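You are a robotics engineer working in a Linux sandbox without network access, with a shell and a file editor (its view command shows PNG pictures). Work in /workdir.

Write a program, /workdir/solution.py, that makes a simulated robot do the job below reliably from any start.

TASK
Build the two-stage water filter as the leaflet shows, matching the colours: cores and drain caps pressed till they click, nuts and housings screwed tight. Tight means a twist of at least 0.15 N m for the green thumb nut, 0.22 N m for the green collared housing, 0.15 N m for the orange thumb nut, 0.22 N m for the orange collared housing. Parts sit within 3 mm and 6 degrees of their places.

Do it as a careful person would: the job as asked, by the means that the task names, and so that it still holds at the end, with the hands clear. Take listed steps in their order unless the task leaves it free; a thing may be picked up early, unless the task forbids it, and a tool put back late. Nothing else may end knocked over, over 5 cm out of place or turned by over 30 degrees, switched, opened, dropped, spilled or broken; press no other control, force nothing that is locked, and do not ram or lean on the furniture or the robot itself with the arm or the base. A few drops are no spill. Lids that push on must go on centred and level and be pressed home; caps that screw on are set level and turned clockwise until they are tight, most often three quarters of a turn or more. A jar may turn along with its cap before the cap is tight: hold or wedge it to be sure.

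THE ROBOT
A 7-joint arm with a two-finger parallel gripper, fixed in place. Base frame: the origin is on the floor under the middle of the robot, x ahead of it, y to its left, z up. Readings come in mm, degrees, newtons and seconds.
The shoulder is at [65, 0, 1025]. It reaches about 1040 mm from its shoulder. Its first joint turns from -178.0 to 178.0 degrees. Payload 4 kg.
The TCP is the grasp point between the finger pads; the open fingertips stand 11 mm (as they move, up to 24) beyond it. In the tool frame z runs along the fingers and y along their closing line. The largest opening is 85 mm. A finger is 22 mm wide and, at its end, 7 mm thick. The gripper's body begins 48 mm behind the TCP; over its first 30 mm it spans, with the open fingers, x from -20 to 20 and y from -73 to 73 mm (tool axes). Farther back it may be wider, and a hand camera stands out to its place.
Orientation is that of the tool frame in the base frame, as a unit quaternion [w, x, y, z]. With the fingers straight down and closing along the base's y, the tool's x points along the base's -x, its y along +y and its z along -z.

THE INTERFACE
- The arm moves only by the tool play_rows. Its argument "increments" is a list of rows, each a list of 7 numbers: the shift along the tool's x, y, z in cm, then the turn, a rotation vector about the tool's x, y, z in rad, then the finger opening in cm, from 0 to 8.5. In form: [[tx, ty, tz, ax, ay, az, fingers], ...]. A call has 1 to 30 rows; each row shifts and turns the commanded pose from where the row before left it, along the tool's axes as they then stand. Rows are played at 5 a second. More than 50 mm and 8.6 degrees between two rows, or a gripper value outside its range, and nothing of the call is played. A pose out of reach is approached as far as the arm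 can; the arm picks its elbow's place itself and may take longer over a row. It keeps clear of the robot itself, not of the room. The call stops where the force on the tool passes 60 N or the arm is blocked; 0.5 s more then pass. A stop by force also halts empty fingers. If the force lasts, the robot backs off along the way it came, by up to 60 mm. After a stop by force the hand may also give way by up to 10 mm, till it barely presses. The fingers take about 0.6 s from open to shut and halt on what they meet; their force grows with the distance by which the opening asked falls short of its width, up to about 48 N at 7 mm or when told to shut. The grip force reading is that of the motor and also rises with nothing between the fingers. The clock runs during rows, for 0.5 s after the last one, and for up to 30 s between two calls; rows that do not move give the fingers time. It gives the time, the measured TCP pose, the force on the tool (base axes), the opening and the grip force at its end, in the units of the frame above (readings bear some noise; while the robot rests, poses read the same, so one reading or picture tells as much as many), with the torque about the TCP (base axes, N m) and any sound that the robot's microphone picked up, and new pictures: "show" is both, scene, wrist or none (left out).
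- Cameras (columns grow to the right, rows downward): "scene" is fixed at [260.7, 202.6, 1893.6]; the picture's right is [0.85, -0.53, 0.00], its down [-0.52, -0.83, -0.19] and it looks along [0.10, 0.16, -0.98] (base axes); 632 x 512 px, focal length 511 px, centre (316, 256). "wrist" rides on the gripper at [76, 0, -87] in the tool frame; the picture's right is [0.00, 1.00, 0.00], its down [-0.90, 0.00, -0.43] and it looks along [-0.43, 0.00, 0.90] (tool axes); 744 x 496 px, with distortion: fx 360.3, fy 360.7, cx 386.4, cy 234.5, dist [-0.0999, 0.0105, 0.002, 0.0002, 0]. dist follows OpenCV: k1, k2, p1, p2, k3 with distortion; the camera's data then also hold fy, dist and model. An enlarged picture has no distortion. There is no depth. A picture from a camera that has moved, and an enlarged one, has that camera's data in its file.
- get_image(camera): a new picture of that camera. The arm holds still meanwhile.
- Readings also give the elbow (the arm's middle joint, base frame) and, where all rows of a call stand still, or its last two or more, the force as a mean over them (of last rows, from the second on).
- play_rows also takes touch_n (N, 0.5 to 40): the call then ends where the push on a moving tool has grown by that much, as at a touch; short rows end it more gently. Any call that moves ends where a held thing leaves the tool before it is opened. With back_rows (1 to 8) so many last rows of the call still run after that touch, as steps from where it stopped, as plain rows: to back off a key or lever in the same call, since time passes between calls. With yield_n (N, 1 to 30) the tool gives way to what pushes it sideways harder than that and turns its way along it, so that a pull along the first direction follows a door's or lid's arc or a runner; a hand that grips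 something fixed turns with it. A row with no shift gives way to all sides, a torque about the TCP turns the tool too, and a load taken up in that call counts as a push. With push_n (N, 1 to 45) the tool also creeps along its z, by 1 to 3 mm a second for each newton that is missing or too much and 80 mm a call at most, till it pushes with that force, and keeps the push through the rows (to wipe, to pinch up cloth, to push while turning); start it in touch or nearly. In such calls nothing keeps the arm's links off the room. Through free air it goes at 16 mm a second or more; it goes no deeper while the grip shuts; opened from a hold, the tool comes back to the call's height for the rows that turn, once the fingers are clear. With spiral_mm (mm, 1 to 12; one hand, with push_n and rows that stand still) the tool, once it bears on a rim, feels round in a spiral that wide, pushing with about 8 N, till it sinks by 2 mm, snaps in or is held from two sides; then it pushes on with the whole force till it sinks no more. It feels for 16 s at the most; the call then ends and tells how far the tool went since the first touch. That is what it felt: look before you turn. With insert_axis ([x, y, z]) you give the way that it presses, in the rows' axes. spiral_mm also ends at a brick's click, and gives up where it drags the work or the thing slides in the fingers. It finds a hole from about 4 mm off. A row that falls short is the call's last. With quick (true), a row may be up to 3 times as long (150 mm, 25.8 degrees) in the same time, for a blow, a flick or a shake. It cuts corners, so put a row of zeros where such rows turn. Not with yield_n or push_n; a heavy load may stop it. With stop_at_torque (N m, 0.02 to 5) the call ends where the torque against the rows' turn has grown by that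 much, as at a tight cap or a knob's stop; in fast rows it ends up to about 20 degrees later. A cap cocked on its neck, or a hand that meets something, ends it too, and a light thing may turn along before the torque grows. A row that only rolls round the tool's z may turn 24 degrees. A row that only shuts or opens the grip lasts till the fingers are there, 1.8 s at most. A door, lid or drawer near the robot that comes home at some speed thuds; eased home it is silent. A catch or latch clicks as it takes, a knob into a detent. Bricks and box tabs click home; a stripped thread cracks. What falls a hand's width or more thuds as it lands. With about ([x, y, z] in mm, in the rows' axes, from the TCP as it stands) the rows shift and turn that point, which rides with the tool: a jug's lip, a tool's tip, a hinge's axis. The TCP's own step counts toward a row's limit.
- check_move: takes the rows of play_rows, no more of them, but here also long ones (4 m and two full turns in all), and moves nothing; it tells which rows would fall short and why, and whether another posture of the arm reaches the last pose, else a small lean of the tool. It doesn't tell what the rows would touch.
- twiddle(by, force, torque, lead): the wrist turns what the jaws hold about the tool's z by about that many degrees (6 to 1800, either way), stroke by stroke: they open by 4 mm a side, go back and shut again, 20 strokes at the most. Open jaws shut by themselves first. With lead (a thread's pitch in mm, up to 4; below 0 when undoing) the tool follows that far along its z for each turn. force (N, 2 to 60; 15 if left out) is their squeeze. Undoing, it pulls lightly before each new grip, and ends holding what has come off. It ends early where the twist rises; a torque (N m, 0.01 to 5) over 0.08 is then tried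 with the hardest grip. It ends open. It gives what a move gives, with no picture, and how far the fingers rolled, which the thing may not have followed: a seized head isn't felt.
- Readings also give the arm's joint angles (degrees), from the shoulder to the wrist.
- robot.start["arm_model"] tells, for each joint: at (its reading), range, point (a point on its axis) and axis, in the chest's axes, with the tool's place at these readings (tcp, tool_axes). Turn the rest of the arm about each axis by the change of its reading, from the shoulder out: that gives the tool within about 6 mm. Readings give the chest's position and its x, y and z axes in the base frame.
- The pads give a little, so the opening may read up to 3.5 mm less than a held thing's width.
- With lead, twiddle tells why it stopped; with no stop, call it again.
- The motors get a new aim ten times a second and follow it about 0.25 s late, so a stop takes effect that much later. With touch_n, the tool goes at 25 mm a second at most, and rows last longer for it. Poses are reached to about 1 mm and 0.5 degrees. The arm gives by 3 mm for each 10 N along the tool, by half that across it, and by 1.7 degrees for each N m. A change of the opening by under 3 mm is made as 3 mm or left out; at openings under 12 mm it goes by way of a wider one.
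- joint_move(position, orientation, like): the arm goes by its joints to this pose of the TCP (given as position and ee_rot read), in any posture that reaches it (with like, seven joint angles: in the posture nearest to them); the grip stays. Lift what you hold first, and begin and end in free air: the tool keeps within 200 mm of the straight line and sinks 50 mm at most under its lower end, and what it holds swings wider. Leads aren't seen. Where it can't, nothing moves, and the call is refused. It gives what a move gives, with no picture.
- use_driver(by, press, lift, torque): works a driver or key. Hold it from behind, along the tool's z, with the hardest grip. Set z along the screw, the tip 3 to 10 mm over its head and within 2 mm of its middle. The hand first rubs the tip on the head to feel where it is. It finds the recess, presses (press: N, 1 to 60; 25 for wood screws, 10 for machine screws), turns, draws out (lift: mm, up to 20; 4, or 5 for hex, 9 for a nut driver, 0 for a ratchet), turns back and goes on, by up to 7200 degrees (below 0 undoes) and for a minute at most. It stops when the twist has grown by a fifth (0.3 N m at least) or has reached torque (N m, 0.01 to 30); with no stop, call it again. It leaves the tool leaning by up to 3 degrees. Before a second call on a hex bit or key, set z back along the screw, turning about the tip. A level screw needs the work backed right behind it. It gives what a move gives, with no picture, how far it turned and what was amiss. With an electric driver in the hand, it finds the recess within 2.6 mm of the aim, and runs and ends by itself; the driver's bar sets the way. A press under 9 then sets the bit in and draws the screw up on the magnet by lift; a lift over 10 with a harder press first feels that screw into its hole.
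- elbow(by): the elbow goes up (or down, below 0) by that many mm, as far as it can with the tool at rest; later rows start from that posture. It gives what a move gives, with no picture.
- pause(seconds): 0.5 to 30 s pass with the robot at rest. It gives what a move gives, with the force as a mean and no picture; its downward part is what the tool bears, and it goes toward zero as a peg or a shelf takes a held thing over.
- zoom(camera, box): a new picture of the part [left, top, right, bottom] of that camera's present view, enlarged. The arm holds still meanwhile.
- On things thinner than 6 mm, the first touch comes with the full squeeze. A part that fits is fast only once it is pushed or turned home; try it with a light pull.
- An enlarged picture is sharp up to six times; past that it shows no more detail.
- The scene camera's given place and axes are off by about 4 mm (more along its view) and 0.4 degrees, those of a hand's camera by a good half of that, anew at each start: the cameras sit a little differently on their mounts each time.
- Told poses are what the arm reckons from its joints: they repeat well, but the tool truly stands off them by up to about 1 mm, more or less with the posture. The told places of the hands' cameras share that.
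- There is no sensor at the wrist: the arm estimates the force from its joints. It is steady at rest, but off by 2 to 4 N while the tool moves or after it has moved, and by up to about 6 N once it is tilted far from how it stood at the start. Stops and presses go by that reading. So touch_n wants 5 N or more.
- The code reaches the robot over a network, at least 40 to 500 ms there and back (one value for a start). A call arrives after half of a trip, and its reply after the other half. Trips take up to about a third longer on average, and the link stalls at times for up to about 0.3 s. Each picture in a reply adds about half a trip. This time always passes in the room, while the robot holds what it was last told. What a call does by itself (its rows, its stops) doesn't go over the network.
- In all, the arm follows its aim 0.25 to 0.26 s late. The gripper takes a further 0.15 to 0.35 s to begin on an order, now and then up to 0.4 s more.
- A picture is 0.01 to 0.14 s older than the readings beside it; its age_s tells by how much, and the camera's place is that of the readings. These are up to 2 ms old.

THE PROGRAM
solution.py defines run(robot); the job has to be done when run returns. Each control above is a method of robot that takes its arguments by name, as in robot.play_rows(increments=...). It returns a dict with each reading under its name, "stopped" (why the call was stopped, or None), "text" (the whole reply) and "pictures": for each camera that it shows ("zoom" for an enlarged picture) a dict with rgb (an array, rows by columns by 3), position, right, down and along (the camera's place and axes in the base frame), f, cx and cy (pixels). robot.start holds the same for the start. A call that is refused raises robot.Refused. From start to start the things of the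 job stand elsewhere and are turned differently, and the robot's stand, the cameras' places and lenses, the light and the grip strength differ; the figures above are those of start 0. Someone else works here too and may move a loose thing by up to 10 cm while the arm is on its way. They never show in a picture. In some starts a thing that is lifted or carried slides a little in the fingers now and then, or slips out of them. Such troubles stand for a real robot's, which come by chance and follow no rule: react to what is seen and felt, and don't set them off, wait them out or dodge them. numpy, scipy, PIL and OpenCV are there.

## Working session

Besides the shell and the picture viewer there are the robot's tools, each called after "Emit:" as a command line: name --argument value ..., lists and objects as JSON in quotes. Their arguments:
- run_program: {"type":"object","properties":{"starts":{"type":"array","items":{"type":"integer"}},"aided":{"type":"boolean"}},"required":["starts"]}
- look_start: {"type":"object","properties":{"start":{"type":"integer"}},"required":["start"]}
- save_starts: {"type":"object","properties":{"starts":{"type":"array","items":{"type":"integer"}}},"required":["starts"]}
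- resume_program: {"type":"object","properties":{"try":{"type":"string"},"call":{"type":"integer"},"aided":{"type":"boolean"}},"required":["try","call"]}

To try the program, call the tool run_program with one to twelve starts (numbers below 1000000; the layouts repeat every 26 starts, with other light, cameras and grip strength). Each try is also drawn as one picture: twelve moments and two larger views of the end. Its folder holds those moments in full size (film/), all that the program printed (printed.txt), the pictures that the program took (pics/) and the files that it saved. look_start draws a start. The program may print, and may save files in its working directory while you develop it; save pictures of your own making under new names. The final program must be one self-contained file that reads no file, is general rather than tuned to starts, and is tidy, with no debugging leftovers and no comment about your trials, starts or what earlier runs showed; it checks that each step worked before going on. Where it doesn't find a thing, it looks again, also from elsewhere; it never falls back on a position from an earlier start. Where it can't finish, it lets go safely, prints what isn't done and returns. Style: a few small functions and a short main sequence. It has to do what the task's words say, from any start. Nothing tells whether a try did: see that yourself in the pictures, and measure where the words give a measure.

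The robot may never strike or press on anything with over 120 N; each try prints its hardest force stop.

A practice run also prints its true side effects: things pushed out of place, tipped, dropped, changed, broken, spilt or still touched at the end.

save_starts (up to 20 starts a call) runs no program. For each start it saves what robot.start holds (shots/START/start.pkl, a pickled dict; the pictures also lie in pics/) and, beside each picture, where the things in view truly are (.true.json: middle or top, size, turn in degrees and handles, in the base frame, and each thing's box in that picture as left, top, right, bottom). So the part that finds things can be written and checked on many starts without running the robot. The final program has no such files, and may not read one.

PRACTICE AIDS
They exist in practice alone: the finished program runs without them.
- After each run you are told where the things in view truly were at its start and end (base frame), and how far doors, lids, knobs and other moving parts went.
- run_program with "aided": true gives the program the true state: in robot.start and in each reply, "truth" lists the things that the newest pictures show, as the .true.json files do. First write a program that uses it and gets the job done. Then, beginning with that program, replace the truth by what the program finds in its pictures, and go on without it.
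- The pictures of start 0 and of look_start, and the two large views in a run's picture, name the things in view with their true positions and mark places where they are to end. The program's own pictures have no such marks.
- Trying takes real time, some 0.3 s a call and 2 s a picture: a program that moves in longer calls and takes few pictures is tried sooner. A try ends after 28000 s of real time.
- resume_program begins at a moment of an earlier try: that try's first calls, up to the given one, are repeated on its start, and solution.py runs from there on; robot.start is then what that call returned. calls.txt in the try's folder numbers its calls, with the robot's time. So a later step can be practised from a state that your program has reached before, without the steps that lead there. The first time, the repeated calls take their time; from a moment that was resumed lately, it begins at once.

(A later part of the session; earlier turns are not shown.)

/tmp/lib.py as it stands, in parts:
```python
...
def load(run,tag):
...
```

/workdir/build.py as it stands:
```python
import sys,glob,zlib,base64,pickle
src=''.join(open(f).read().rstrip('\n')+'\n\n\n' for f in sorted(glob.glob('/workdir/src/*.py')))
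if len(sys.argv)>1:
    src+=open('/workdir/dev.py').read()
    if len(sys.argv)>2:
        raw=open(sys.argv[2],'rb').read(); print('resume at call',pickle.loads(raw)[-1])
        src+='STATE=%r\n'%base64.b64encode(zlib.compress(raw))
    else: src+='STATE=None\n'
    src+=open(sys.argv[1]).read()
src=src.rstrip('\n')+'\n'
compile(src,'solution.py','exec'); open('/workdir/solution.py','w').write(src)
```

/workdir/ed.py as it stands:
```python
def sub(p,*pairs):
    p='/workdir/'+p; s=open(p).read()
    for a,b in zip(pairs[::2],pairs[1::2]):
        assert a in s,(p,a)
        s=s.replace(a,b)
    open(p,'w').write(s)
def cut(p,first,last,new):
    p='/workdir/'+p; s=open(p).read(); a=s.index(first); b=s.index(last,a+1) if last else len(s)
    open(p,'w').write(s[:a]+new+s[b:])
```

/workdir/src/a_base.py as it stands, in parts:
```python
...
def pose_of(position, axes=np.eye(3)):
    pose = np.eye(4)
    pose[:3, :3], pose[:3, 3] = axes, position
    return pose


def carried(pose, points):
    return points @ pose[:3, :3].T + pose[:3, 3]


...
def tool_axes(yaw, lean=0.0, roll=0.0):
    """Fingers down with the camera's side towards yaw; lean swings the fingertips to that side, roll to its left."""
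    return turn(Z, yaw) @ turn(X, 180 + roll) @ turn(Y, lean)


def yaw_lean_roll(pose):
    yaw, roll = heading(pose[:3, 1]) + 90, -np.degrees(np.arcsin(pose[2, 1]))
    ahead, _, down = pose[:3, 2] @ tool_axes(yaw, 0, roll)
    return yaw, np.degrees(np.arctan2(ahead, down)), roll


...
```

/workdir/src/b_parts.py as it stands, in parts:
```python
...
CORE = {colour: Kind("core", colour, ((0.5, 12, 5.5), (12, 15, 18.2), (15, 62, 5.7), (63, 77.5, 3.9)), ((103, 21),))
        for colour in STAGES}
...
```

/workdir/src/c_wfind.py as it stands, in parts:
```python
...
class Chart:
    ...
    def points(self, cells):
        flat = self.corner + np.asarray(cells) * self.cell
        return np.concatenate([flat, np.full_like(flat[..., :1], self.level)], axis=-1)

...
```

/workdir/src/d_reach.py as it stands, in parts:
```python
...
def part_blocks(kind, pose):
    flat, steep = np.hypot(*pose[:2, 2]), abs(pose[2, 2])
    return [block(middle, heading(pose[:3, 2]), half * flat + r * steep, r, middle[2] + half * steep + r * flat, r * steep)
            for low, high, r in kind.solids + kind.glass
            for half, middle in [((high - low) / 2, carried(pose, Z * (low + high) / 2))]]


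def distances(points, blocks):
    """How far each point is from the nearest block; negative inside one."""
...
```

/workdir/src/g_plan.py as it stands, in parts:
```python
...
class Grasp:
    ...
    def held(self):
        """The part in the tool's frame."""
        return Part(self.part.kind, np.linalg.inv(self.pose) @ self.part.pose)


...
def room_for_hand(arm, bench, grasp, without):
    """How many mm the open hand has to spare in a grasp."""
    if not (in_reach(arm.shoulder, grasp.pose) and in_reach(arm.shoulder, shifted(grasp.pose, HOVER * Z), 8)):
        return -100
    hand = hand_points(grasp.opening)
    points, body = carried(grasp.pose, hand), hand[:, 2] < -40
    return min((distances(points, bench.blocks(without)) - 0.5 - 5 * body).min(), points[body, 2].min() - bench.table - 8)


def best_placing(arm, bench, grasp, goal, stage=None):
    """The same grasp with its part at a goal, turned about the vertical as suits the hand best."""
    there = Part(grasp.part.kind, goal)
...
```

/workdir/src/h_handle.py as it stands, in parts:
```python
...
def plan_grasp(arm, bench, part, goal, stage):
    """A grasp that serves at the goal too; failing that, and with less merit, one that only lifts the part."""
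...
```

```bash
cd /workdir && cat src/c_vision.py src/c_wfind.py
```

```text
# ---------------------------------------------------------------- pictures

HUES = {"red": (-12, 13), "orange": (14, 30), "yellow": (37, 56), "green": (95, 160), "blue": (200, 232)}
SATURATIONS = {"red": 0.36, "orange": 0.45, "yellow": 0.5, "green": 0.3, "blue": 0.42}


class View:
    """A picture with its camera; mount corrects the camera's told pose."""

    def __init__(self, picture, mount=np.eye(4), hand=None):
        self.rgb, self.hand = picture["rgb"], hand
        self.told = pose_of(picture["position"], np.column_stack([picture[k] for k in ("right", "down", "along")]))
        self.pose = self.told @ mount
        self.eye = self.pose[:3, 3]
        self.focal = np.array([picture["f"], picture.get("fy", picture["f"])])
        self.centre = np.array([picture["cx"], picture["cy"]]) - 0.5
        self.distortion = picture.get("dist", np.zeros(5))
        self.size = np.array(self.rgb.shape[1::-1])

    def project(self, points):
        local = (points - self.eye) @ self.pose[:3, :3]
        x, y = (local[..., k] / np.maximum(local[..., 2], 1e-3) for k in (0, 1))
        k1, k2, p1, p2, _ = self.distortion
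        r2 = np.minimum(x * x + y * y, 4.0)
        radial = 1 + k1 * r2 + k2 * r2 * r2
        bent = np.stack([x * radial + 2 * p1 * x * y + p2 * (r2 + 2 * x * x),
                         y * radial + 2 * p2 * x * y + p1 * (r2 + 2 * y * y)], axis=-1)
        return bent * self.focal + self.centre

    def on_level(self, pixels, z):
        """The points at height z that these pixels show."""
        flat = ((np.reshape(pixels, (-1, 1, 2)) - self.centre) / self.focal).astype(float)
        flat = cv2.undistortPoints(flat, np.eye(3), np.asarray(self.distortion, float))[:, 0]
        rays = np.column_stack([flat, np.ones(len(flat))]) @ self.pose[:3, :3].T
        return self.eye + rays * (z - self.eye[2]) / np.minimum(rays[:, 2:], -1e-3)

    def pixels_per_mm(self, points):
        return self.focal[0] / np.maximum((points - self.eye) @ self.pose[:3, 2], 1.0)

    def frames(self, points, margin=2):
        pixels = self.project(points)
        return np.all((pixels > margin) & (pixels < self.size - 1 - margin), axis=-1)

    def shows(self, points, margin=2):
        """Which points lie in the picture and not behind the hand."""
        return self.frames(points, margin) & ~hidden_by_hand(points, self.eye, *self.hand)


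def ramp(values, middle, width):
    return np.clip((values - middle) / width + 0.5, 0, 1)


def hsv_layers(rgb):
    return cv2.split(cv2.cvtColor(cv2.GaussianBlur(rgb.astype(np.float32), (0, 0), 0.7), cv2.COLOR_RGB2HSV))


def hue_mask(layers, colour):
    """How surely each pixel has this colour, from 0 to 1."""
    hue, saturation, value = layers
    low, high = HUES[colour]
    in_hue = (high - low) / 2 - np.abs(wrap(hue - (low + high) / 2))
    return ramp(in_hue, 0, 4) * ramp(saturation, SATURATIONS[colour], 0.12) * ramp(value, 22, 15)


def sample(image, pixels):
    grid = pixels.reshape(-1, pixels.shape[-2], 2).astype(np.float32)
    values = cv2.remap(image, grid, None, cv2.INTER_LINEAR, borderMode=cv2.BORDER_REPLICATE)
    return values.reshape(pixels.shape[:-1] + image.shape[2:])


def hidden_by_hand(points, eye, tool, opening):
    """Which points lie behind a finger or the palm."""
    rays = points[:, None] + (eye - points)[:, None] * np.linspace(0, 0.95, 96)[:, None]
    x, y, z = np.moveaxis(carried(np.linalg.inv(tool), rays), -1, 0)
    back, out = finger_reach(opening) - z, np.abs(y) - opening / 2
    finger = (np.abs(x) < 12.5) & (back > -1.5) & (out > -1.2) & (out < 9 + 0.25 * back)
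    slit = np.interp(z, [-70, finger_reach(opening) - 42], [5, opening / 2 - 1]) * (z > -50)
    links = (np.abs(x) < 21) & (back > 36) & (np.abs(y) >= slit) & (np.abs(y) < 76)
    return (finger | links).any(axis=1)


def hidden_by_itself(kind, points, eye):
    """Which points, in the part's own frame, lie behind the part."""
    rays = points[:, None] + unit(eye - points)[:, None] * np.geomspace(0.7, 100, 40)[:, None]
    height, radius = rays[..., 2], np.hypot(rays[..., 0], rays[..., 1])
    hidden = np.zeros(len(points), bool)
    for low, high, outer in kind.solids + kind.glass:
        inner = kind.bore if kind.bore and low == 0 else -1
        hidden |= ((height > low + 0.15) & (height < high - 0.15) & (radius < outer - 0.15)
                   & (radius > inner + 0.15)).any(axis=1)
    return hidden


def visible_edges(kind, pose, eye):
    """Points on the rims and outlines of a part that the eye sees, with their directions."""
    eye = carried(np.linalg.inv(pose), eye)
    points, tangents = [], []
    rims = [(height, r) for low, high, r in kind.solids for height in (low, high)]
    rims += [(height, kind.bore) for height in kind.solids[0][:2] if kind.bore]
    for height, r in rims:
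        spokes = circle(int(np.clip(5 * r, 24, 110)))
        points.append(spokes * r + height * Z)
        tangents.append(np.cross(Z, spokes))
    for low, high, r in kind.solids:
        heights = np.arange(low + 1, high - 0.5, 1.0)[:, None]
        beside = np.degrees(np.arccos(min(1.0, r / max(np.hypot(*eye[:2]), 1e-6))))
        for side in (-1, 1) if beside > 30 else ():
            points.append(turn(Z, heading(eye) + side * beside)[:, 0] * r + heights * Z)
            tangents.append(np.tile(Z, (len(heights), 1)))
    points, tangents = np.concatenate(points), np.concatenate(tangents)
    seen = ~hidden_by_itself(kind, points, eye)
    return carried(pose, points[seen]), tangents[seen] @ pose[:3, :3].T


def edge_strengths(view, features, points, normals, offsets):
    """How clear an edge the picture has at these offsets (mm) across each point's edge, from 0 to 1."""
    scale = view.pixels_per_mm(points)[:, None, None]
    pixels = view.project(points)[:, None] + normals[:, None] * offsets[:, None] * scale
    half = normals[:, None] * np.maximum(0.22 * scale, 1.1)
    contrast = np.sum((sample(features, pixels + half) - sample(features, pixels - half)) ** 2, axis=-1)
    return contrast / (contrast + 0.2 ** 2) + 0.03 * np.sqrt(contrast)


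def best_blend(strengths, offsets, slopes, start, spread):
    """The blend of movements that lays the most points on edges, by a narrowing random search."""
    random = np.random.default_rng(0)
    rows, step = np.arange(len(slopes)), offsets[1] - offsets[0]
    mean, covariance = np.zeros(len(start)), np.eye(len(start)) * spread ** 2
    for count in (4000, 1000, 600, 400, 400, 300, 300):
        tries = random.multivariate_normal(mean, covariance, count)
        tries[0] = mean
        index = np.clip(np.rint((tries @ slopes.T - offsets[0]) / step), 0, len(offsets) - 1).astype(int)
        scores = strengths[rows, index].mean(axis=1) - 0.004 * np.sum((tries + start) ** 2, axis=1)
        best = tries[np.argsort(-scores)[:25]]
        mean = best[0]
        covariance = 1.3 * (best - mean).T @ (best - mean) / len(best) + 1e-9 * np.eye(len(start))
    return mean


def fit(view, kind, pose, shifts, turns=()):
    """Moves a part's model onto its edges in the picture.

    shifts (mm) and turns (axis times degrees) are the ways in which it may move, each as long as
    it is likely to be. Gives the pose and the share of the model's edges that the picture shows.
    """
    pixel = 1 / view.pixels_per_mm(pose[:3, 3])
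    layers = np.log(cv2.GaussianBlur(view.rgb.astype(np.float32), (0, 0), max(0.6, 0.08 / pixel)) + 8)
    features = np.dstack([layers, 0.5 * hue_mask(hsv_layers(view.rgb), kind.colour)]) if kind.colour in HUES else layers
    moves = np.array([[*s, 0, 0, 0] for s in shifts] + [[0, 0, 0, *np.radians(t)] for t in turns])
    blend, share = np.zeros(len(moves)), 0.0
    for spread, slack in ((1.0, 0.7), (0.4, 0.4), (0.2, 0.25), (0.1, 0.15)):
        pivot = carried(pose, Z * kind.length / 2)
        points, tangents = visible_edges(kind, pose, view.eye)
        seen = view.shows(points)
        if seen.sum() < 30:
            return pose, 0.0
        points, tangents = points[seen], tangents[seen]
        pixels = view.project(points)
        normals = unit(view.project(points + 0.1 * tangents) - pixels) @ [[0, 1], [-1, 0]]
        steps = moves[:, None, :3] + np.cross(moves[:, None, 3:], points - pivot)
        slopes = 100 * np.sum((view.project(points + 0.01 * steps) - pixels) * normals, axis=-1).T
        slopes /= view.pixels_per_mm(points)[:, None]
        span = 1.5 + 2.5 * spread * np.linalg.norm(slopes, axis=1).max()
        offsets = np.arange(-span, span, max(0.04, slack / 4))
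        sharp = edge_strengths(view, features, points, normals, offsets)
        strengths = ndimage.gaussian_filter1d(sharp, slack / (offsets[1] - offsets[0]), axis=1)
        change = best_blend(strengths / np.percentile(strengths.max(axis=1), 80), offsets, slopes, blend, spread)
        blend += change
        move = change @ moves
        pose = shifted(swung(pose, Rotation.from_rotvec(move[3:]).as_matrix(), pivot), move[:3])
        near = np.abs(offsets - (slopes @ change)[:, None]) < 0.35
        share = np.mean((sharp * near).max(axis=1) > 0.3)
    return pose, share


# ---------------------------------------------------------------- finding parts

class Chart:
    """A view redrawn as a map of the table round a point, with a mask for each colour."""
    CELLS = 800

    def __init__(self, view, focus):
        self.view, self.level = view, focus[2]
        self.cell = 2.4 * np.linalg.norm(focus - view.eye) / self.CELLS
        self.corner = focus[:2] - self.cell * self.CELLS / 2
        grid = self.points(np.dstack(np.meshgrid(np.arange(self.CELLS), np.arange(self.CELLS))))
        self.framed = view.frames(grid)
        rgb = sample(view.rgb, view.project(grid)).astype(np.float32)
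        layers = _, saturation, value = hsv_layers(rgb)
        self.masks = {colour: hue_mask(layers, colour) * self.framed for colour in HUES}
        red, _, blue = cv2.split(np.log(cv2.GaussianBlur(rgb, (0, 0), 1.2) + 4))
        pale = self.framed & (saturation < 0.3) & (value > 50)
        warmth = red - blue - (np.percentile((red - blue)[pale], 20) if pale.any() else 0)
        lighter, darker = (cv2.morphologyEx(np.log(value + 4), way, self.square(44))
                           for way in (cv2.MORPH_TOPHAT, cv2.MORPH_BLACKHAT))
        plain = ramp(warmth, 0.05, 0.06) * ramp(-saturation, -0.42, 0.1) * self.framed
        self.masks["white"] = plain * ramp(lighter, 0.2, 0.12)
        self.masks["black"] = plain * ramp(darker, 0.38, 0.2)
        self.masks["paper"] = pale * ramp(warmth, 0.12, 0.04) * (value > np.median(value[self.framed]))
        self.masks["wood"] = self.framed * ramp(warmth, 0.5, 0.1)

    def square(self, side):
        return np.ones((int(side / self.cell) | 1,) * 2, np.uint8)

    def points(self, cells):
        flat = self.corner + np.asarray(cells) * self.cell
        return np.concatenate([flat, np.full_like(flat[..., :1], self.level)], axis=-1)

    def cells(self, points):
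        """Where points show on the map."""
        eye = self.view.eye
        flat = eye[:2] + (points[..., :2] - eye[:2]) * (eye[2] - self.level) / np.maximum(eye[2] - points[..., 2:], 1)
        return (flat - self.corner) / self.cell

    def behind(self, cell, z):
        """The point at height z that shows in a cell."""
        eye = self.view.eye
        return eye + (self.points(cell) - eye) * (eye[2] - z) / (eye[2] - self.level)

    def silhouette(self, kind, pose):
        """The coloured area of a part as a small image, and the cell of that image's corner."""
        spokes = circle(20)
        cells = self.cells(hull_points(kind, pose, 5))
        corner = np.floor(cells.min(axis=0)).astype(int)
        image = np.zeros(np.ceil(cells.max(axis=0) - corner).astype(int)[::-1] + 1, np.uint8)

        def area(radius, *heights):
            outline = self.cells(carried(pose, np.concatenate([spokes * radius + Z * h for h in heights]))) - corner
            return cv2.fillConvexPoly(0 * image, cv2.convexHull((outline * 16).astype(np.int32)), 1, shift=4) > 0

        eye = carried(np.linalg.inv(pose), self.view.eye)[2]
        for body in sorted(kind.solids + kind.glass, key=lambda body: -max(body[0] - eye, eye - body[1])):
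            low, high, radius = body
            image[area(radius - self.cell / 2, low, high)] = body not in kind.glass
            if kind.bore and low == 0:
                image[area(kind.bore, low) & area(kind.bore, high)] = 0
        return image, corner

    def cover(self, kind, pose, widened=0):
        """Which cells a part colours."""
        image, corner = self.silhouette(kind, pose)
        return window(cv2.dilate(image, self.square(widened)), -corner, self.framed.shape)


def window(image, corner, shape):
    return cv2.warpAffine(image, np.array([[1.0, 0, -corner[0]], [0, 1, -corner[1]]]), tuple(map(int, shape[::-1])))


def best_match(chart, mask, box, kind, pose):
    """Slides a part's silhouette over a box of the mask: how well it fits where it fits best, and the pose there."""
    image, corner = chart.silhouette(kind, pose)
    halo = cv2.dilate(image, chart.square(9)) - image
    weights = (image / image.sum() - halo / halo.sum()).astype(np.float32)
    first = box[:2] - np.rint(ndimage.center_of_mass(image)[::-1]).astype(int)
    scores = cv2.matchTemplate(window(mask, first, box[:1:-1] + image.shape), weights, cv2.TM_CCORR)
    _, score, _, place = cv2.minMaxLoc(scores)
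    origin = chart.behind(chart.cells(pose[:3, 3]) + first + place - corner, pose[2, 3])
    return score, image.sum(), pose_of(origin, pose[:3, :3])


def refit(view, part, spread=2.0):
    """Lays a part that rests on a level top onto its edges; the score is the share of them that show."""
    turns = [2 * spread * Z] if part.tilt > 45 else []
    return Part(part.kind, *fit(view, part.kind, part.pose, [spread * X, spread * Y], turns))


def explain_patch(chart, mask, patch, box, guesses, level):
    """Yields the parts whose silhouettes, one after the other, fit a patch of a mask best."""
    centre = box[:2] + box[2:] / 2
    while patch.sum() * chart.cell ** 2 > 180:
        options = [(kind, centred(kind, chart.behind(centre, level + rest[1]), level, rest, towards))
                   for kind, rest in guesses for towards in (range(0, 360, 10) if rest[0] else [0])]
        for keep in (10, 1):
            matches = [(*best_match(chart, mask, box, kind, pose), kind) for kind, pose in options]
            matches.sort(key=lambda match: -match[0] * min(1, match[1] / patch.sum()) ** 0.2)
            options = [(kind, pose) for _, _, pose, kind in matches[:keep]]
        score, _, pose, kind = matches[0]
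        if score < 0.52:
            return
        mask, patch = (image * (1 - chart.cover(kind, pose, 7)) for image in (mask, patch))
        yield Part(kind, pose, score)


def right_way_round(chart, part):
    """Only its nipple tells on which side of its collar a housing's glass lies, if the collar is seen edge on."""
    if not part.kind.glass or angle_between(chart.view.eye - part.middle, part.pose[:3, 2]) > 112:
        return True
    nipple = carried(part.pose, (part.kind.length - 3) * Z) + np.concatenate([2 * circle(6), 6 * circle(10)])
    return sample(chart.masks[part.kind.colour], chart.cells(nipple)).max() > 0.4


def find_parts(chart, guesses, level, allowed=lambda points: np.ones(len(points), bool)):
    """The parts that lie in full view on a level top, out of guesses (kind, rest). They are wiped off the chart."""
    found = []
    for colour in dict.fromkeys(kind.colour for kind, _ in guesses):
        mask, alike = chart.masks[colour], [guess for guess in guesses if guess[0].colour == colour]
        _, labels, boxes, _ = cv2.connectedComponentsWithStats(cv2.dilate((mask > 0.5).astype(np.uint8), chart.square(5)))
        for label, (*box, area) in enumerate(boxes):
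            if not label or area * chart.cell ** 2 < 250 or max(box[2:]) * chart.cell > 400:
                continue
            patch = mask * (labels == label)
            if allowed(chart.points(np.argwhere(patch > 0.5)[::12, ::-1])).sum() * 12 * chart.cell ** 2 < 150:
                continue
            for guess in explain_patch(chart, mask, patch, np.array(box), alike, level):
                if allowed(guess.middle[None])[0] and chart.view.shows(hull_points(guess.kind, guess.pose)).mean() > 0.9:
                    part = refit(chart.view, guess)
                    if part.score > 0.75 and part.score + guess.score > 1.54 and right_way_round(chart, part) \
                            and not any(map(part.overlaps, found)):
                        found.append(part)
                        mask *= 1 - chart.cover(part.kind, part.pose, 7)
    return found
```

```bash
cd /workdir && cat src/d_reach.py src/d_sbench.py src/f_survey.py
```

```text
# ---------------------------------------------------------------- reach and room

UPPER_ARM, FOREARM, WRIST = 420.8, 314.3, 309.5


def wrist_of(pose):
    return pose[:3, 3] - WRIST * pose[:3, 2]


def joints_for(shoulder, pose):
    """The joint angles for a tool pose, with the elbow up."""
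    wrist = wrist_of(pose) - shoulder
    bend = np.arccos(np.clip((wrist @ wrist - UPPER_ARM ** 2 - FOREARM ** 2) / (2 * UPPER_ARM * FOREARM), -1, 1))
    pitch = angle_between(wrist, Z) - np.degrees(np.arctan2(FOREARM * np.sin(bend), UPPER_ARM + FOREARM * np.cos(bend)))
    hand = (turn(Z, heading(wrist)) @ turn(Y, pitch + np.degrees(bend))).T @ pose[:3, :3] @ turn(Z, 180)
    return np.array([heading(wrist), pitch, 0, np.degrees(bend), -heading(hand[:, 2]),
                     angle_between(hand[:, 2], Z), heading(hand[2] * [-1, -1, 1])])


def in_reach(shoulder, pose, slack=0):
    """Whether the arm takes this pose well away from its limits and from a straight wrist."""
    _, _, _, bend, twist, nod, roll = joints_for(shoulder, pose)
    return 24 - slack < bend < 132 + slack and abs(twist) < 125 + slack and 18 - slack < nod < 106 + slack \
        and abs(roll) < 158 + slack


def box_points(x, y, z, spacing):
    grids = [np.linspace(low, high, int(np.ceil((high - low) / spacing)) + 1) for low, high in (x, y, z)]
    points = np.stack(np.meshgrid(*grids), axis=-1).reshape(-1, 3)
    return points[np.isin(points[:, 0], x) | np.isin(points[:, 1], y) | np.isin(points[:, 2], z)]


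@functools.lru_cache(64)
def hand_points(opening):
    """Points on the outside of the hand, in the tool frame."""
    tip, half = finger_reach(opening), opening / 2
    finger = np.concatenate([box_points((-wide, wide), (half, half + thick), (tip - back, tip - back), 8)
                             for back, wide, thick in ((0, 11, 7.5), (10, 11, 13), (22, 12, 16), (36, 14, 22),
                                                       (50, 20, 36))])
    return np.concatenate([
        finger, finger * [1, -1, 1], box_points((-20, 20), (-73, 73), (-80, -48), 21),
        box_points((66, 98), (-15, 15), (-118, -84), 17), box_points((38, 80), (-45, 45), (-180, -125), 30),
        box_points((-57, -30), (-25, 25), (-120, -75), 27),
        *(circle(14) * (38 if back < 130 else 47) - back * Z for back in range(75, 360, 28))])


def block(middle, along, half_length, half_width, top, rounding=0.0):
    """An obstacle that stands on the table: a box with rounded corners."""
    return [*middle[:2], along, half_length - rounding, half_width - rounding, rounding, top]


def part_blocks(kind, pose):
    flat, steep = np.hypot(*pose[:2, 2]), abs(pose[2, 2])
    return [block(middle, heading(pose[:3, 2]), half * flat + r * steep, r, middle[2] + half * steep + r * flat, r * steep)
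            for low, high, r in kind.solids + kind.glass
            for half, middle in [((high - low) / 2, carried(pose, Z * (low + high) / 2))]]


def distances(points, blocks):
    """How far each point is from the nearest block; negative inside one."""
    x, y, along, half_length, half_width, rounding, top = np.array(blocks, float).T
    dx, dy = points[..., :1] - x, points[..., 1:2] - y
    cos, sin = np.cos(np.radians(along)), np.sin(np.radians(along))
    u, v = np.abs(dx * cos + dy * sin) - half_length, np.abs(dy * cos - dx * sin) - half_width
    beside = np.hypot(np.maximum(u, 0), np.maximum(v, 0)) + np.minimum(np.maximum(u, v), 0) - rounding
    above = points[..., 2:] - top
    return (np.hypot(np.maximum(beside, 0), np.maximum(above, 0)) + np.minimum(np.maximum(beside, above), 0)).min(axis=-1)


def sweep(shoulder, start, goal, upright=False):
    """Poses from start to goal along which the wrist swings round the shoulder and never rolls past its stop."""
    def numbers(pose):
        wrist, (yaw, lean, roll) = wrist_of(pose) - shoulder, yaw_lean_roll(pose)
        return np.array([heading(wrist), np.hypot(*wrist[:2]), pose[2, 3], wrap(yaw - heading(wrist)), lean, roll])

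    def pose_at(azimuth, radius, z, yaw, lean, roll):
        axes = tool_axes(azimuth + yaw, lean, roll)
        return pose_of([*(shoulder + radius * turn(Z, azimuth)[:, 0] + WRIST * axes[:, 2])[:2], z], axes)

    first, last, level = numbers(start), numbers(goal), [1, 1, 1, 1, 0, 0]
    stops = [first, first * level, last * level, last] if upright else [first, last]
    poses = [start]
    for a, b in zip(stops, stops[1:]):
        count = int(np.linalg.norm((b - a) / [3.6, 42, 42, 7.5, 6, 6])) + 1
        poses += [pose_at(*(a + (b - a) * k / count)) for k in range(1, count + 1)]
    return poses[:-1] + [goal]


# ---------------------------------------------------------------- the bench

class Bench:
    """What is known of the table and of everything on it."""
    BOSS_HEIGHT, BOSS_SPACING = 60, 106
    PEG_HEIGHT, PEG_SPACING, STEP_HEIGHT = 18, 92, 21

    def __init__(self, table):
        self.table = table
        self.bosses, self.pegs = {}, []
        self.leaflet, self.stand = [], []
        self.loose, self.built = [], {stage: [] for stage in STAGES}
        self.ground = []

    @property
    def middle(self):
        return sum(self.bosses.values()) / 2

    def top_of(self, stage):
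        return max([self.bosses[stage][2]] + [part.pose[2, 3] + part.kind.length for part in self.built[stage]])

    def fixed_blocks(self, without=None):
        """The manifold, the leaflet, the stand and what is built, but for one stage."""
        along = heading(self.bosses["orange"] - self.bosses["green"])
        blocks = [block(self.middle, along, length, width, self.table + height)
                  for length, width, height in ((115, 50, 5), (87, 33, 44), (112, 15, 40))]
        for stage in set(STAGES) - {without}:
            blocks.append(block(self.bosses[stage], 0, 23, 23, self.bosses[stage][2], 23))
            blocks += [b for part in self.built[stage] for b in part_blocks(part.kind, part.pose)]
        return blocks + self.leaflet + self.stand

    def blocks(self, without=None):
        """All obstacles but one loose part or one stage."""
        return self.fixed_blocks(without) + [b for part in self.loose if part is not without
                                             for b in part_blocks(part.kind, part.pose)]

    def free_spots(self, shoulder):
        """The roomiest places within easy reach, among the things that were seen on the table."""
        grid = self.middle * [1, 1, 0] + [[x, y, self.table] for x in range(-330, 331, 22) for y in range(-330, 331, 22)]
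        walls = ConvexHull(np.array(self.ground)[:, :2]).equations
        inside = (grid[:, :2] @ walls[:, :2].T + walls[:, 2]).max(axis=1) < -10
        stretch = np.abs(np.linalg.norm((grid - shoulder)[:, :2], axis=1) - 500)
        worth = np.minimum(distances(grid, self.blocks()), 110) - 0.1 * stretch - 1000 * ~inside
        spots = []
        for spot in grid[np.argsort(-worth)[:np.sum(worth > 30)]]:
            if all(np.linalg.norm(spot - other) > 60 for other in spots):
                spots.append(spot)
        return spots[:6]

    def in_sight(self, points, eye):
        """Which points no fixed thing hides from the eye."""
        rays = points[:, None] + unit(eye - points)[:, None] * np.geomspace(7, 240, 20)[:, None]
        return distances(rays, self.fixed_blocks()).min(axis=1) > 0

    def find_bosses(self, chart):
        found = find_parts(chart, [(kind, kind.rests[0]) for kind in BOSS.values()], self.table)
        for green, orange in itertools.product(*([part for part in found if part.kind is BOSS[s]] for s in STAGES)):
            if abs(np.linalg.norm(green.middle - orange.middle) - self.BOSS_SPACING) < 8:
                self.bosses = {part.kind.colour: carried(part.pose, Z * part.kind.length) for part in (green, orange)}
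        return bool(self.bosses)

    def find_leaflet(self, charts):
        """The leaflet's foot is the straight near edge of the large patch of paper behind the manifold."""
        back = np.cross(Z, unit(self.bosses["orange"] - self.bosses["green"]))
        back *= np.sign(back @ self.middle)
        axes, paper = np.column_stack([np.cross(back, Z), back]), []
        for chart in charts:
            mask = cv2.morphologyEx((chart.masks["paper"] > 0.5).astype(np.uint8), cv2.MORPH_OPEN, chart.square(3))
            _, labels, boxes, centres = cv2.connectedComponentsWithStats(mask)
            large = (boxes[:, 4] * chart.cell ** 2 > 6000) & ((chart.points(centres) - self.middle) @ back > 110)
            paper.append((chart.points(np.argwhere(large[labels] & (labels > 0))[:, ::-1]) - self.middle) @ axes)
        paper = np.concatenate(paper)
        if len(paper) == 0:
            raise Trouble("the leaflet is not in sight")
        strips = np.rint(paper[:, 0] / 10)
        edge = np.array([[10 * strip, paper[strips == strip, 1].min()] for strip in np.unique(strips)])
        lines = [np.polyfit(*edge[[i, j]].T, 1) for i, j in itertools.combinations(range(len(edge)), 2) if j - i > 3]
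        on_line = max((np.abs(np.polyval(line, edge[:, 0]) - edge[:, 1]) < 3 for line in lines if abs(line[0]) < 0.5), key=sum)
        line, across = np.polyfit(*edge[on_line].T, 1), edge[on_line, 0]
        first, last = (self.middle + axes @ [u, np.polyval(line, u)] for u in (across[0], across[-1]))
        back, steps = np.cross(Z, unit(last - first)), (0, 10, 20, 35, 50, 70, 100, 130, 200)
        self.leaflet = [block((first + last) / 2 + back * (near + 100), heading(last - first),
                              np.linalg.norm(last - first) / 2 + 8, 100, self.table + 1.5 * min(far, 175))
                        for near, far in zip(steps, steps[1:])]

    def find_stand(self, chart, seals):
        """The stand is known by the two seals on its pegs; most of its wood lies behind them."""
        for first, second in itertools.combinations([seal.pose[:3, 3] for seal in seals], 2):
            if abs(np.linalg.norm(second - first) - self.PEG_SPACING) < 6:
                middle, along = (first + second) / 2, heading(second - first)
                back = max((turn(Z, along + side)[:, 0] for side in (-90, 90)), key=lambda back: sample(
                    chart.masks["wood"], chart.cells(middle + back * np.arange(45, 90, 3)[:, None])).mean())
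                self.pegs = [first, second]
                self.stand = [block(middle + back * 27, along, 81, 66, self.table + 6),
                              block(middle + back * 67, along, 81, 26, self.table + 25),
                              *(block(peg, 0, 25, 25, self.table + self.STEP_HEIGHT, 25) for peg in self.pegs)]

    def observe(self, chart, odd=()):
        """Brings the loose parts up to date. Kinds in odd are sought in unusual positions too."""
        eye = chart.view.eye
        seals = find_parts(chart, [(SEAL, SEAL.rests[0])], self.table + self.PEG_HEIGHT)
        self.find_stand(chart, seals)
        gone = [part for part in self.loose if self.is_gone(chart, part)]
        odd = {*odd, *(part.kind for part in self.loose if abs(part.tilt - part.kind.rests[0][0]) > 30)}
        found = seals
        for guesses in ([(kind, kind.rests[0]) for kind in LOOSE], [(kind, rest) for kind in odd for rest in kind.rests[1:]]):
            found += find_parts(chart, guesses, self.table, lambda points: self.in_sight(points, eye))
        self.loose = found + [old for old in self.loose if old not in gone and not any(map(old.overlaps, found))]
        self.ground += [part.middle for part in found]
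        return found

    def is_gone(self, chart, part):
        """Whether a part's place is in plain view and bare of its colour."""
        if not (chart.view.shows(hull_points(part.kind, part.pose), 50).all()
                and self.in_sight(part.middle[None], chart.view.eye)[0]):
            return False
        cover = chart.cover(part.kind, part.pose) > 0
        return cover.any() and chart.masks[part.kind.colour][cover].mean() < 0.35


# ---------------------------------------------------------------- looking round

USUAL_TABLE_HEIGHT = 740
OUTLOOKS = [(470, 0), (470, -24), (470, 24), (470, 48), (350, 30), (350, 0), (350, -30), (470, -48),
            (600, -35), (600, -12), (600, 12), (600, 35), (400, 65), (400, -65)]


def outlook(arm, table, towards, radius, swing):
    """A pose from which the hand camera looks straight down on a good part of the table."""
    azimuth = heading(towards - arm.shoulder) + swing
    return pose_of([*(arm.shoulder + radius * turn(Z, azimuth)[:, 0])[:2], table + 350], tool_axes(azimuth, 28))


def chart_below(arm, table):
    view = arm.look()
    return Chart(view, view.on_level(view.centre, table + 5)[0])


def find_manifold(arm, bench):
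    scene = View(arm.robot.start["pictures"]["scene"])
    towards = scene.on_level(scene.centre, bench.table)[0]
    arm.move(shifted(arm.aim, Z * max(0, bench.table + 350 - arm.aim[2, 3])), opening=85, rest=1)
    for place in OUTLOOKS:
        arm.repose(outlook(arm, bench.table, towards, *place))
        if bench.find_bosses(chart_below(arm, bench.table)):
            return
    raise Trouble("the manifold is not in sight")


def sight_bosses(arm, bench):
    """Sees the bosses from several sides: for each sight the stage, the camera's told pose and the boss in its frame."""
    sights = []
    for yaw, height, aside in ((0, 260, 0), (100, 170, 45), (100, 70, -25), (0, 70, 0), (-100, 70, -25), (-100, 170, 45),
                               (0, 150, -80), (0, 150, 80)):
        axes = tool_axes(heading(bench.middle - arm.shoulder) + yaw)
        arm.travel(pose_of(bench.middle + height * Z + aside * axes[:, 1 if yaw == 0 else 0], axes), bench)
        poses = {stage: pose_of(top - BOSS[stage].length * Z) for stage, top in bench.bosses.items()}
        view = arm.look_at(np.concatenate([hull_points(BOSS[stage], poses[stage], 10) for stage in STAGES]))
        for stage in STAGES:
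            pose, share = fit(view, BOSS[stage], poses[stage], [4 * X, 4 * Y, 4 * Z])
            if share > 0.7:
                sights.append((stage, view.told, carried(np.linalg.inv(view.told) @ pose, BOSS[stage].length * Z)))
    if len(sights) < 10:
        raise Trouble("the bosses cannot be measured")
    return sights


def touch_boss(arm, bench):
    """The height of the bosses' tops, by touch."""
    over = pose_of(bench.bosses["green"] + finger_reach(15) * Z, tool_axes(heading(bench.middle - arm.shoulder)))
    arm.travel(shifted(over, 25 * Z), bench, opening=15)
    if not arm.feel(shifted(over, -20 * Z), step=2):
        raise Trouble("the boss cannot be felt")
    top = arm.pose[2, 3] - finger_reach(arm.gap)
    arm.rise(40)
    return top


def calibrate(arm, bench):
    """Finds how the hand camera sits on its mount, and with that where the bosses truly are."""
    sights, top = sight_bosses(arm, bench), touch_boss(arm, bench)

    def unpack(x):
        return (pose_of(x[:3], Rotation.from_rotvec(np.radians(x[3:6])).as_matrix()),
                {stage: np.array([*place, top]) for stage, place in zip(STAGES, x[6:10].reshape(2, 2))}, x[10])

    def misses(x):
        mount, bosses, scale = unpack(x)
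        errors = [(carried(np.linalg.inv(told @ mount), bosses[stage]) - scale * seen, unit(seen))
                  for stage, told, seen in sights]
        return np.concatenate([0.06 * x[:3], 0.5 * x[3:6], *(error - 0.88 * ray * (error @ ray) for error, ray in errors)])

    guess = [0] * 6 + [value for stage in STAGES for value in bench.bosses[stage][:2]] + [1]
    arm.mount, bench.bosses, _ = unpack(optimize.least_squares(misses, guess, loss="soft_l1", f_scale=0.5).x)
    bench.table = top - bench.BOSS_HEIGHT


def survey(arm, bench, wanted):
    """Looks over the table from one place after another until the leaflet and all these parts are found."""
    charts = []
    for place in OUTLOOKS:
        arm.travel(outlook(arm, bench.table, bench.middle, *place), bench, opening=85)
        charts.append(chart_below(arm, bench.table))
        if len(charts) == 3:
            bench.find_leaflet(charts)
        for chart in charts if len(charts) == 3 else charts[3:][-1:]:
            bench.observe(chart)
        if bench.stand and not Counter(wanted) - Counter(part.kind for part in bench.loose):
            return


def search(arm, bench, kind):
    """Looks for a part that is not where it was, from the nearest places first."""
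    here = arm.pose[:3, 3]
    poses = [outlook(arm, bench.table, bench.middle, *place) for place in OUTLOOKS]
    for pose in sorted(poses, key=lambda pose: np.linalg.norm(pose[:3, 3] + 60 * unit(pose[:3, 3] * [1, 1, 0]) - here)):
        arm.travel(pose, bench, opening=85)
        if any(part.kind is kind for part in bench.observe(chart_below(arm, bench.table), [kind])):
            return
    raise Trouble(f"the {kind.name} is nowhere to be seen")
```

```bash
cd /workdir && ls runs runs/020_start0; W=200 ./L 020_start0 . 
```

```text
runs:
002_start0
003_start0
004_start0
005_start0
006_start0
007_start0
008_start0
009_start0
010_start0
011_start0
012_start2
012_start7
013_start2
014_start2
014_start7
015_start2
015_start3
015_start7
016_start0
016_start1
016_start2
016_start3
016_start4
016_start5
017_start0
017_start5
018_start0
018_start5
019_start0
019_start5
020_start0

runs/020_start0:
calls.txt
film
film.png
fit_001.jpg
fit_002.jpg
fit_003.jpg
fit_004.jpg
fit_005.jpg
log.txt
pics
printed.txt
solution.py
state_coregreen.pkl
 > fetch green core green
 > approach green core green
 98 p18 t 177.5 [337.7, 335.9, 868.4] gap 84.7 0.0 
 > sight
 fit 1 green core [361. 304.8 761.6] tilt 103.1 moved [-0.1 0.2 0.5] 0.1deg share 0.95
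 < approach merit 5.0 ylr [125. -42. -0.] held [-33.3 0. 37.3] cpu 3.0
 > take
 101 p16 t 185.2 [332.3, 345.4, 812.3] gap 22.4 0.1 
 102 p2 t 186.3 [332.3, 345.4, 812.4] gap 22.4 0.1 
 103 p10 {'touch_n': 8} t 188.9 [332.1, 345.8, 767.4] gap 22.4 0.0 
 104 p2 t 190.3 [332.0, 345.8, 767.4] gap 12.0 48.3 
 105 p4 t 191.8 [332.2, 345.7, 792.7] gap 12.0 47.7 
 < fetch merit 5.0 ylr [124.7 -42. 0.1] held [-33.4 0.5 37.9] cpu 3.1
 > deliver green
 106 p29 t 198.4 [451.0, 434.6, 868.2] gap 12.0 47.8 
 > in_hand
 fit 2 green core [448.5 450.4 823. ] tilt 0.5 moved [ 0.3 -0.9 2.4] 0.3deg share 0.98
 < in_hand merit 5.0 ylr [100. 61. 0.4] held [-31.8 0.6 35.9] cpu 0.1
 108 p2 t 199.7 [449.6, 435.4, 850.5] gap 12.0 47.8 
 109 p2 t 200.8 [451.2, 435.1, 850.3] gap 12.0 47.6 
 110 p2 t 201.8 [450.2, 435.4, 850.2] gap 12.0 47.8 
 111 p4 {'touch_n': 7} t 203.5 [449.8, 434.8, 835.7] gap 11.6 47.8 row 4: TOUCH 
 < deliver 2.5
 112 p2 t 204.9 [450.5, 435.7, 835.9] gap 22.4 0.0 
 113 p4 t 206.4 [450.3, 436.2, 905.8] gap 22.4 0.1 
 114 p30 t 213.4 [447.7, 451.7, 914.7] gap 17.3 0.0 
 115 p1 t 214.3 [447.7, 451.6, 914.7] gap 17.3 0.0 
 fit 3 green core [448.8 452. 790.1] tilt 1.0 moved [0.8 0.7 2. ] 1.0deg share 0.87
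 117 p3 t 215.8 [448.1, 451.6, 886.7] gap 17.3 0.1 
 118 p2 t 216.8 [448.2, 451.6, 887.0] gap 17.3 0.1 
 119 p13 {'touch_n': 7} t 220.1 [448.3, 451.8, 828.4] gap 17.3 0.0 
 120 p9 {'push_n': 25} t 222.5 [448.2, 452.0, 827.9] gap 17.7 1.2 
 121 p9 {'push_n': 45} t 224.9 [448.2, 451.6, 826.8] gap 16.3 10.6 snap
 122 p6 t 225.9 [448.4, 451.9, 838.4] gap 17.3 0.0 row 3: the held thing left the tool 
 123 p5 t 227.5 [448.1, 451.7, 926.7] gap 17.3 0.0 
 fit 4 green core [448.4 451.5 791.3] tilt 0.4 moved [0.4 0.1 3.3] 0.4deg share 0.92
== saved coregreen call 124 t 227.5
 > fetch orange core orange
 > approach orange core orange
 125 p22 t 234.5 [600.1, 405.9, 868.8] gap 84.7 0.1 
 > sight
 fit 5 orange core [635.4 397. 761.5] tilt 102.9 moved [-0.1 0.2 0.4] 0.3deg share 0.94
 < approach merit 3.7 ylr [162. -24.3 11.7] held [-30.4 0. 25.4] cpu 2.5
 > take
 128 p4 t 238.7 [600.1, 411.4, 817.8] gap 22.4 0.1 
 129 p2 t 239.8 [599.4, 410.5, 817.0] gap 22.4 0.0 
 130 p10 {'touch_n': 8} t 242.3 [601.0, 414.0, 788.5] gap 22.4 0.3 row 10: TOUCH 
 ! take the fingers met something at the orange core
 ! fetch the fingers met something at the orange core
the fingers met something at the orange core
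```

View /workdir/runs/020_start0/fit_005.jpg

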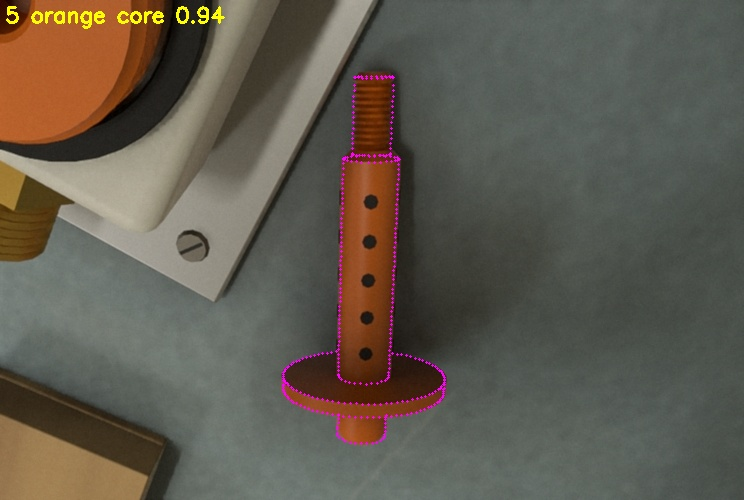

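View /workdir/runs/020_start0/film.png

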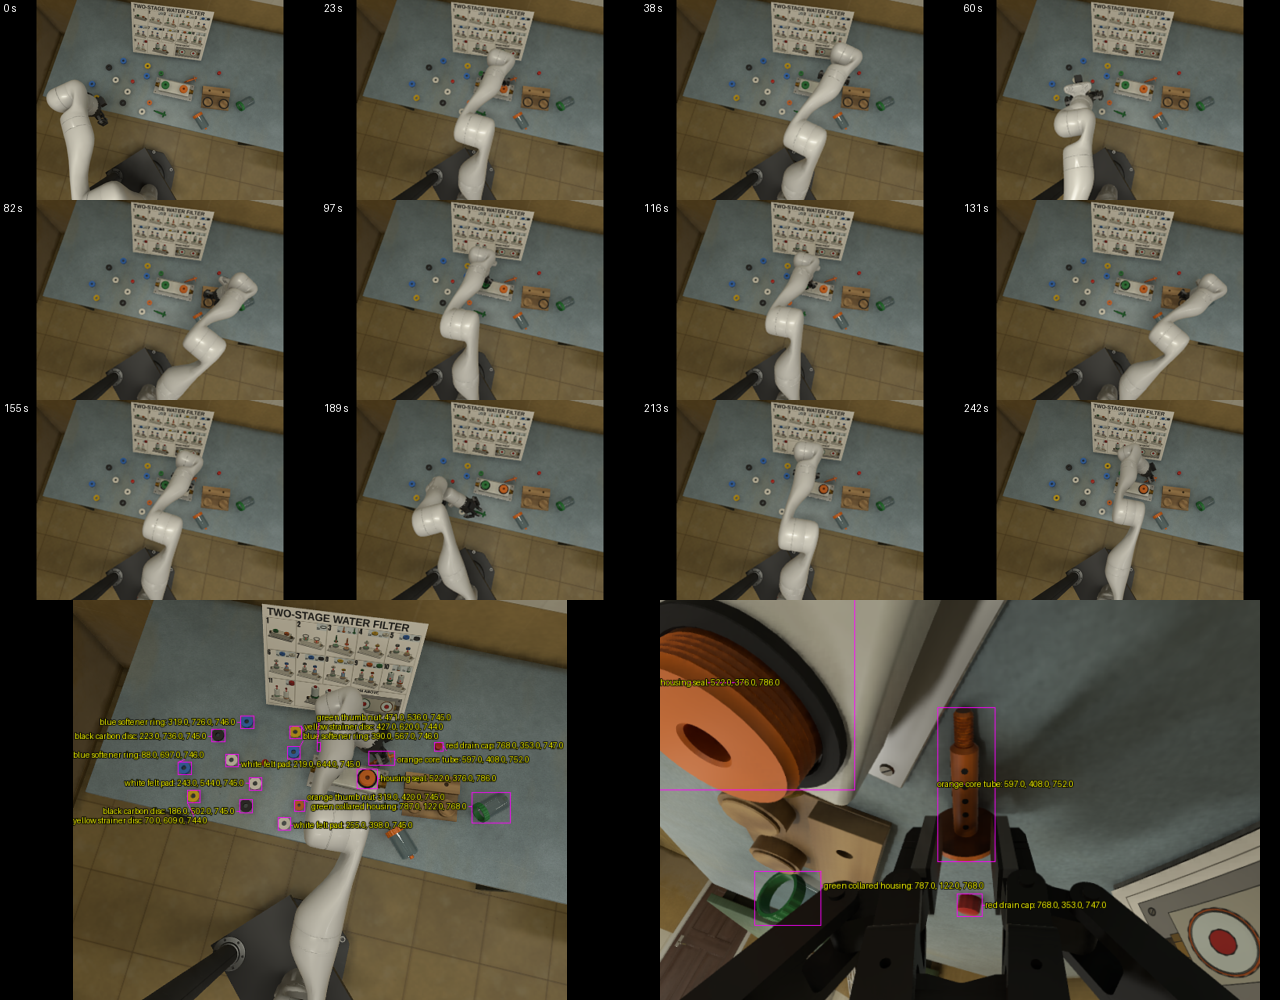

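```bash
cd /workdir && cat /tmp/lib.py; ls runs/020_start0/pics runs/020_start0/film; tail -5 runs/020_start0/log.txt
```

```text
import glob,pickle,time,sys
for f in sorted(glob.glob('/workdir/src/*.py')): exec(open(f).read())
np.set_printoptions(suppress=True,linewidth=220,precision=1)
import json
def load(run,tag):
    d,mount,shoulder,cam,wide,_=pickle.load(open(f'{run}/state_{tag}.pkl','rb'))
    K={k.name:k for k in LOOSE}; P=lambda L:[Part(K[n],p) for n,p in L]
    b=Bench(740); vars(b).update(d,loose=P(d['loose']),built={s:P(L) for s,L in d['built'].items()})
    def view(f,gap=85):
        pic=json.load(open(f[:-4]+'.json')); pic={k:np.array(v) if isinstance(v,list) else v for k,v in pic.items()}; pic['rgb']=cv2.imread(f)[:,:,::-1].copy()
        return View(pic,mount,(View(pic).told@np.linalg.inv(cam),gap))
    return b,view
runs/020_start0/film:
00_0s.png
01_23s.png
02_38s.png
03_60s.png
04_82s.png
05_97s.png
06_116s.png
07_131s.png
08_155s.png
09_189s.png
10_213s.png
11_242s.png

runs/020_start0/pics:
120_zoom.json
120_zoom.png
123_wrist.json
123_wrist.png
124_zoom.json
124_zoom.png
132_zoom.json
132_zoom.png
143_zoom.json
143_zoom.png
152_zoom.json
152_zoom.png
154_wrist.json
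154_wrist.png
155_zoom.json
155_zoom.png
    129 play 2  t 239.8 [599.4, 410.5, 817.0] F [-0.3, -1.3, -2.3] gap 22.4 0.0 q [ 45  64 -11  49  39  73 101]  
    130 play 10 {'touch_n': 8} t 242.3 [601.0, 414.0, 788.5] F [-0.1, -1.4, -1.7] gap 22.4 0.3 q [ 45  66 -10  50  39  70  99] stopped in row 10: TOUCH 
 ! take the fingers met something at the orange core
 ! fetch the fingers met something at the orange core
the fingers met something at the orange core
```

```bash
cd /workdir && python3 - <<'E'
from ed import *
sub('src/g_plan.py','''    points, body = carried(grasp.pose, hand), hand[:, 2] < -40
    return min((distances(points, bench.blocks(without)) - 0.5 - 5 * body).min(), points[body, 2].min() - bench.table - 8)
''','''    points, body = carried(grasp.pose, hand), hand[:, 2] < -40
    blocks = bench.blocks(without)
    if isinstance(without, Part):
        blocks += [own for own in part_blocks(without.kind, without.pose) if own[4] + own[5] > grasp.width / 2 + 4]
    return min((distances(points, blocks) - 0.5 - 5 * body).min(), points[body, 2].min() - bench.table - 8)
''')
E
cat > /tmp/q.py <<'E'
exec(open('/tmp/lib.py').read())
b,view=load('runs/020_start0','coregreen')
class A: pass
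arm=A(); arm.shoulder=np.array([65,0,1025.]); arm.pose=pose_of([600,406,868],tool_axes(162))
part=[p for p in b.loose if p.kind is CORE['orange']][0]
t=time.time()
g=plan_grasp(arm,b,part,pose_of(b.bosses['orange']-12*Z),'orange'); print(g.merit,yaw_lean_roll(g.pose),g.held.pose[:3,3],g.opening,time.time()-t)
E
python3 /tmp/q.py; cat /tmp/p.py
```

```text
2.4406136097248083 (np.float64(161.4792347879461), np.float64(-24.28024325913605), np.float64(11.688042400687888)) [-37.3   0.   27.9] 22.4 1.022278070449829
exec(open('/tmp/lib.py').read())
class A: shoulder=np.array([60,0,1025.]); pose=pose_of([400,200,1000],tool_axes(30))
for s in map(int,sys.argv[1:]):
    O=pickle.load(open(f'runs/016_start{s}/survey.pkl','rb')); O=[O[1],O[0],O[2]]
    V=[View(o['pic'],hand=(o['pose'],o['gap'])) for o in O]
    C=[Chart(v,v.on_level(v.centre,745)[0]) for v in V]
    b=Bench(740)
    any(b.find_bosses(c) for c in C); b.find_leaflet(C)
    for c in C: b.observe(c)
    print('start',s,'manifold',b.middle)
    def rep(p,goal,stage):
        t=time.time(); g=best_grasp(A,b,p,goal,stage); g=g if g.merit>0 else best_grasp(A,b,p); pl=best_placing(A,b,g,goal,stage); pl=pl if pl.part else replace(g,merit=-100); az=heading(g.pose[:3,3]-A.shoulder)
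        y,l,r=yaw_lean_roll(g.pose); y2,l2,_=yaw_lean_roll(pl.pose)
        print('  ',p.kind.name,'merit %.1f'%g.merit,'r %d'%np.hypot(*(p.middle-A.shoulder)[:2]),'pick %d %d %d'%(wrap(y-az),l,r),'strain %.1f'%g.strain,g.opening,'place %d %d (%.1f)'%(wrap(y2-heading(b.middle-A.shoulder)),l2,pl.merit),'free %.1f'%best_grasp(A,b,p).merit,'%.1fs'%(time.time()-t))
    for st in STAGES:
        p=next(p for p in b.loose if p.kind is CORE[st]); goal=pose_of(b.bosses[st]-12*Z); rep(p,goal,st); b.loose.remove(p); b.built[st].append(Part(p.kind,goal))
    print('   pucks',[(round(float(g.merit),1),int(g.strain*2)) for p in b.loose if p.tilt<45 for g in [best_grasp(A,b,p)] if g.merit<5.2])
    b.loose=[p for p in b.loose if p.kind.form in('housing','cap')]
    for st in STAGES:
        p=next(p for p in b.loose if p.kind is HOUSING[st]); goal=pose_of(b.bosses[st]-12*Z); rep(p,goal,st); b.loose.remove(p); b.built[st].append(Part(p.kind,goal))
```

```bash
cd /workdir && python3 build.py exp.py runs/020_start0/state_coregreen.pkl
```

```text
resume at call 124
```

Emit:
resume_program --try "020_start0" --call 124

```text
start 0: the program ran to its end; ended at 306 s after 43 calls; force stops 0; side effects: filter a felt5 is still touched; picture: runs/021_start0/film.png
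truly, at the start (base frame, mm): housing seal middle [605.0, 243.0, 760.0], turned -39.0 degrees; white felt pad middle [243.0, 544.0, 745.0], turned 120.0 degrees; black carbon disc middle [223.0, 736.0, 745.0], turned -144.0 degrees; white felt pad middle [219.0, 644.0, 745.0], turned 17.0 degrees; black carbon disc middle [186.0, 502.0, 745.0], turned 137.0 degrees; white felt pad middle [255.0, 398.0, 745.0], turned -39.0 degrees; housing seal middle [677.0, 185.0, 760.0], turned -39.0 degrees; yellow strainer disc middle [70.0, 609.0, 744.0], turned -139.0 degrees; blue softener ring middle [88.0, 697.0, 746.0], turned 117.0 degrees; blue softener ring middle [319.0, 726.0, 746.0], turned -118.0 degrees; blue softener ring middle [390.0, 567.0, 746.0], turned -130.0 degrees; yellow strainer disc middle [427.0, 620.0, 744.0], turned -119.0 degrees; green core tube middle [338.0, 336.0, 752.0], turned 160.0 degrees; green thumb nut middle [471.0, 536.0, 745.0], turned -48.0 degrees; green collared housing middle [787.0, 122.0, 768.0], turned -3.0 degrees; red drain cap middle [768.0, 353.0, 747.0], turned -109.0 degrees
truly, at the end (base frame, mm): housing seal middle [446.0, 451.0, 786.0], turned -37.0 degrees; white felt pad middle [243.0, 544.0, 745.0], turned 120.0 degrees; black carbon disc middle [223.0, 736.0, 745.0], turned -144.0 degrees; white felt pad middle [219.0, 644.0, 745.0], turned 17.0 degrees; black carbon disc middle [186.0, 502.0, 745.0], turned 137.0 degrees; white felt pad middle [447.0, 451.0, 837.0], turned -33.0 degrees; housing seal middle [522.0, 376.0, 786.0], turned -37.0 degrees; yellow strainer disc middle [70.0, 609.0, 744.0], turned -139.0 degrees; blue softener ring middle [88.0, 697.0, 746.0], turned 117.0 degrees; blue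 softener ring middle [319.0, 726.0, 746.0], turned -118.0 degrees; blue softener ring middle [390.0, 567.0, 746.0], turned -130.0 degrees; yellow strainer disc middle [427.0, 620.0, 744.0], turned -119.0 degrees; green core tube middle [447.0, 451.0, 827.0], turned -91.0 degrees; green thumb nut middle [471.0, 536.0, 745.0], turned -48.0 degrees; green collared housing middle [787.0, 122.0, 768.0], turned -3.0 degrees; red drain cap middle [768.0, 353.0, 747.0], turned -109.0 degrees
the arm stopped in row 9: the held thing left the tool; the commanded pose is now the measured one
```

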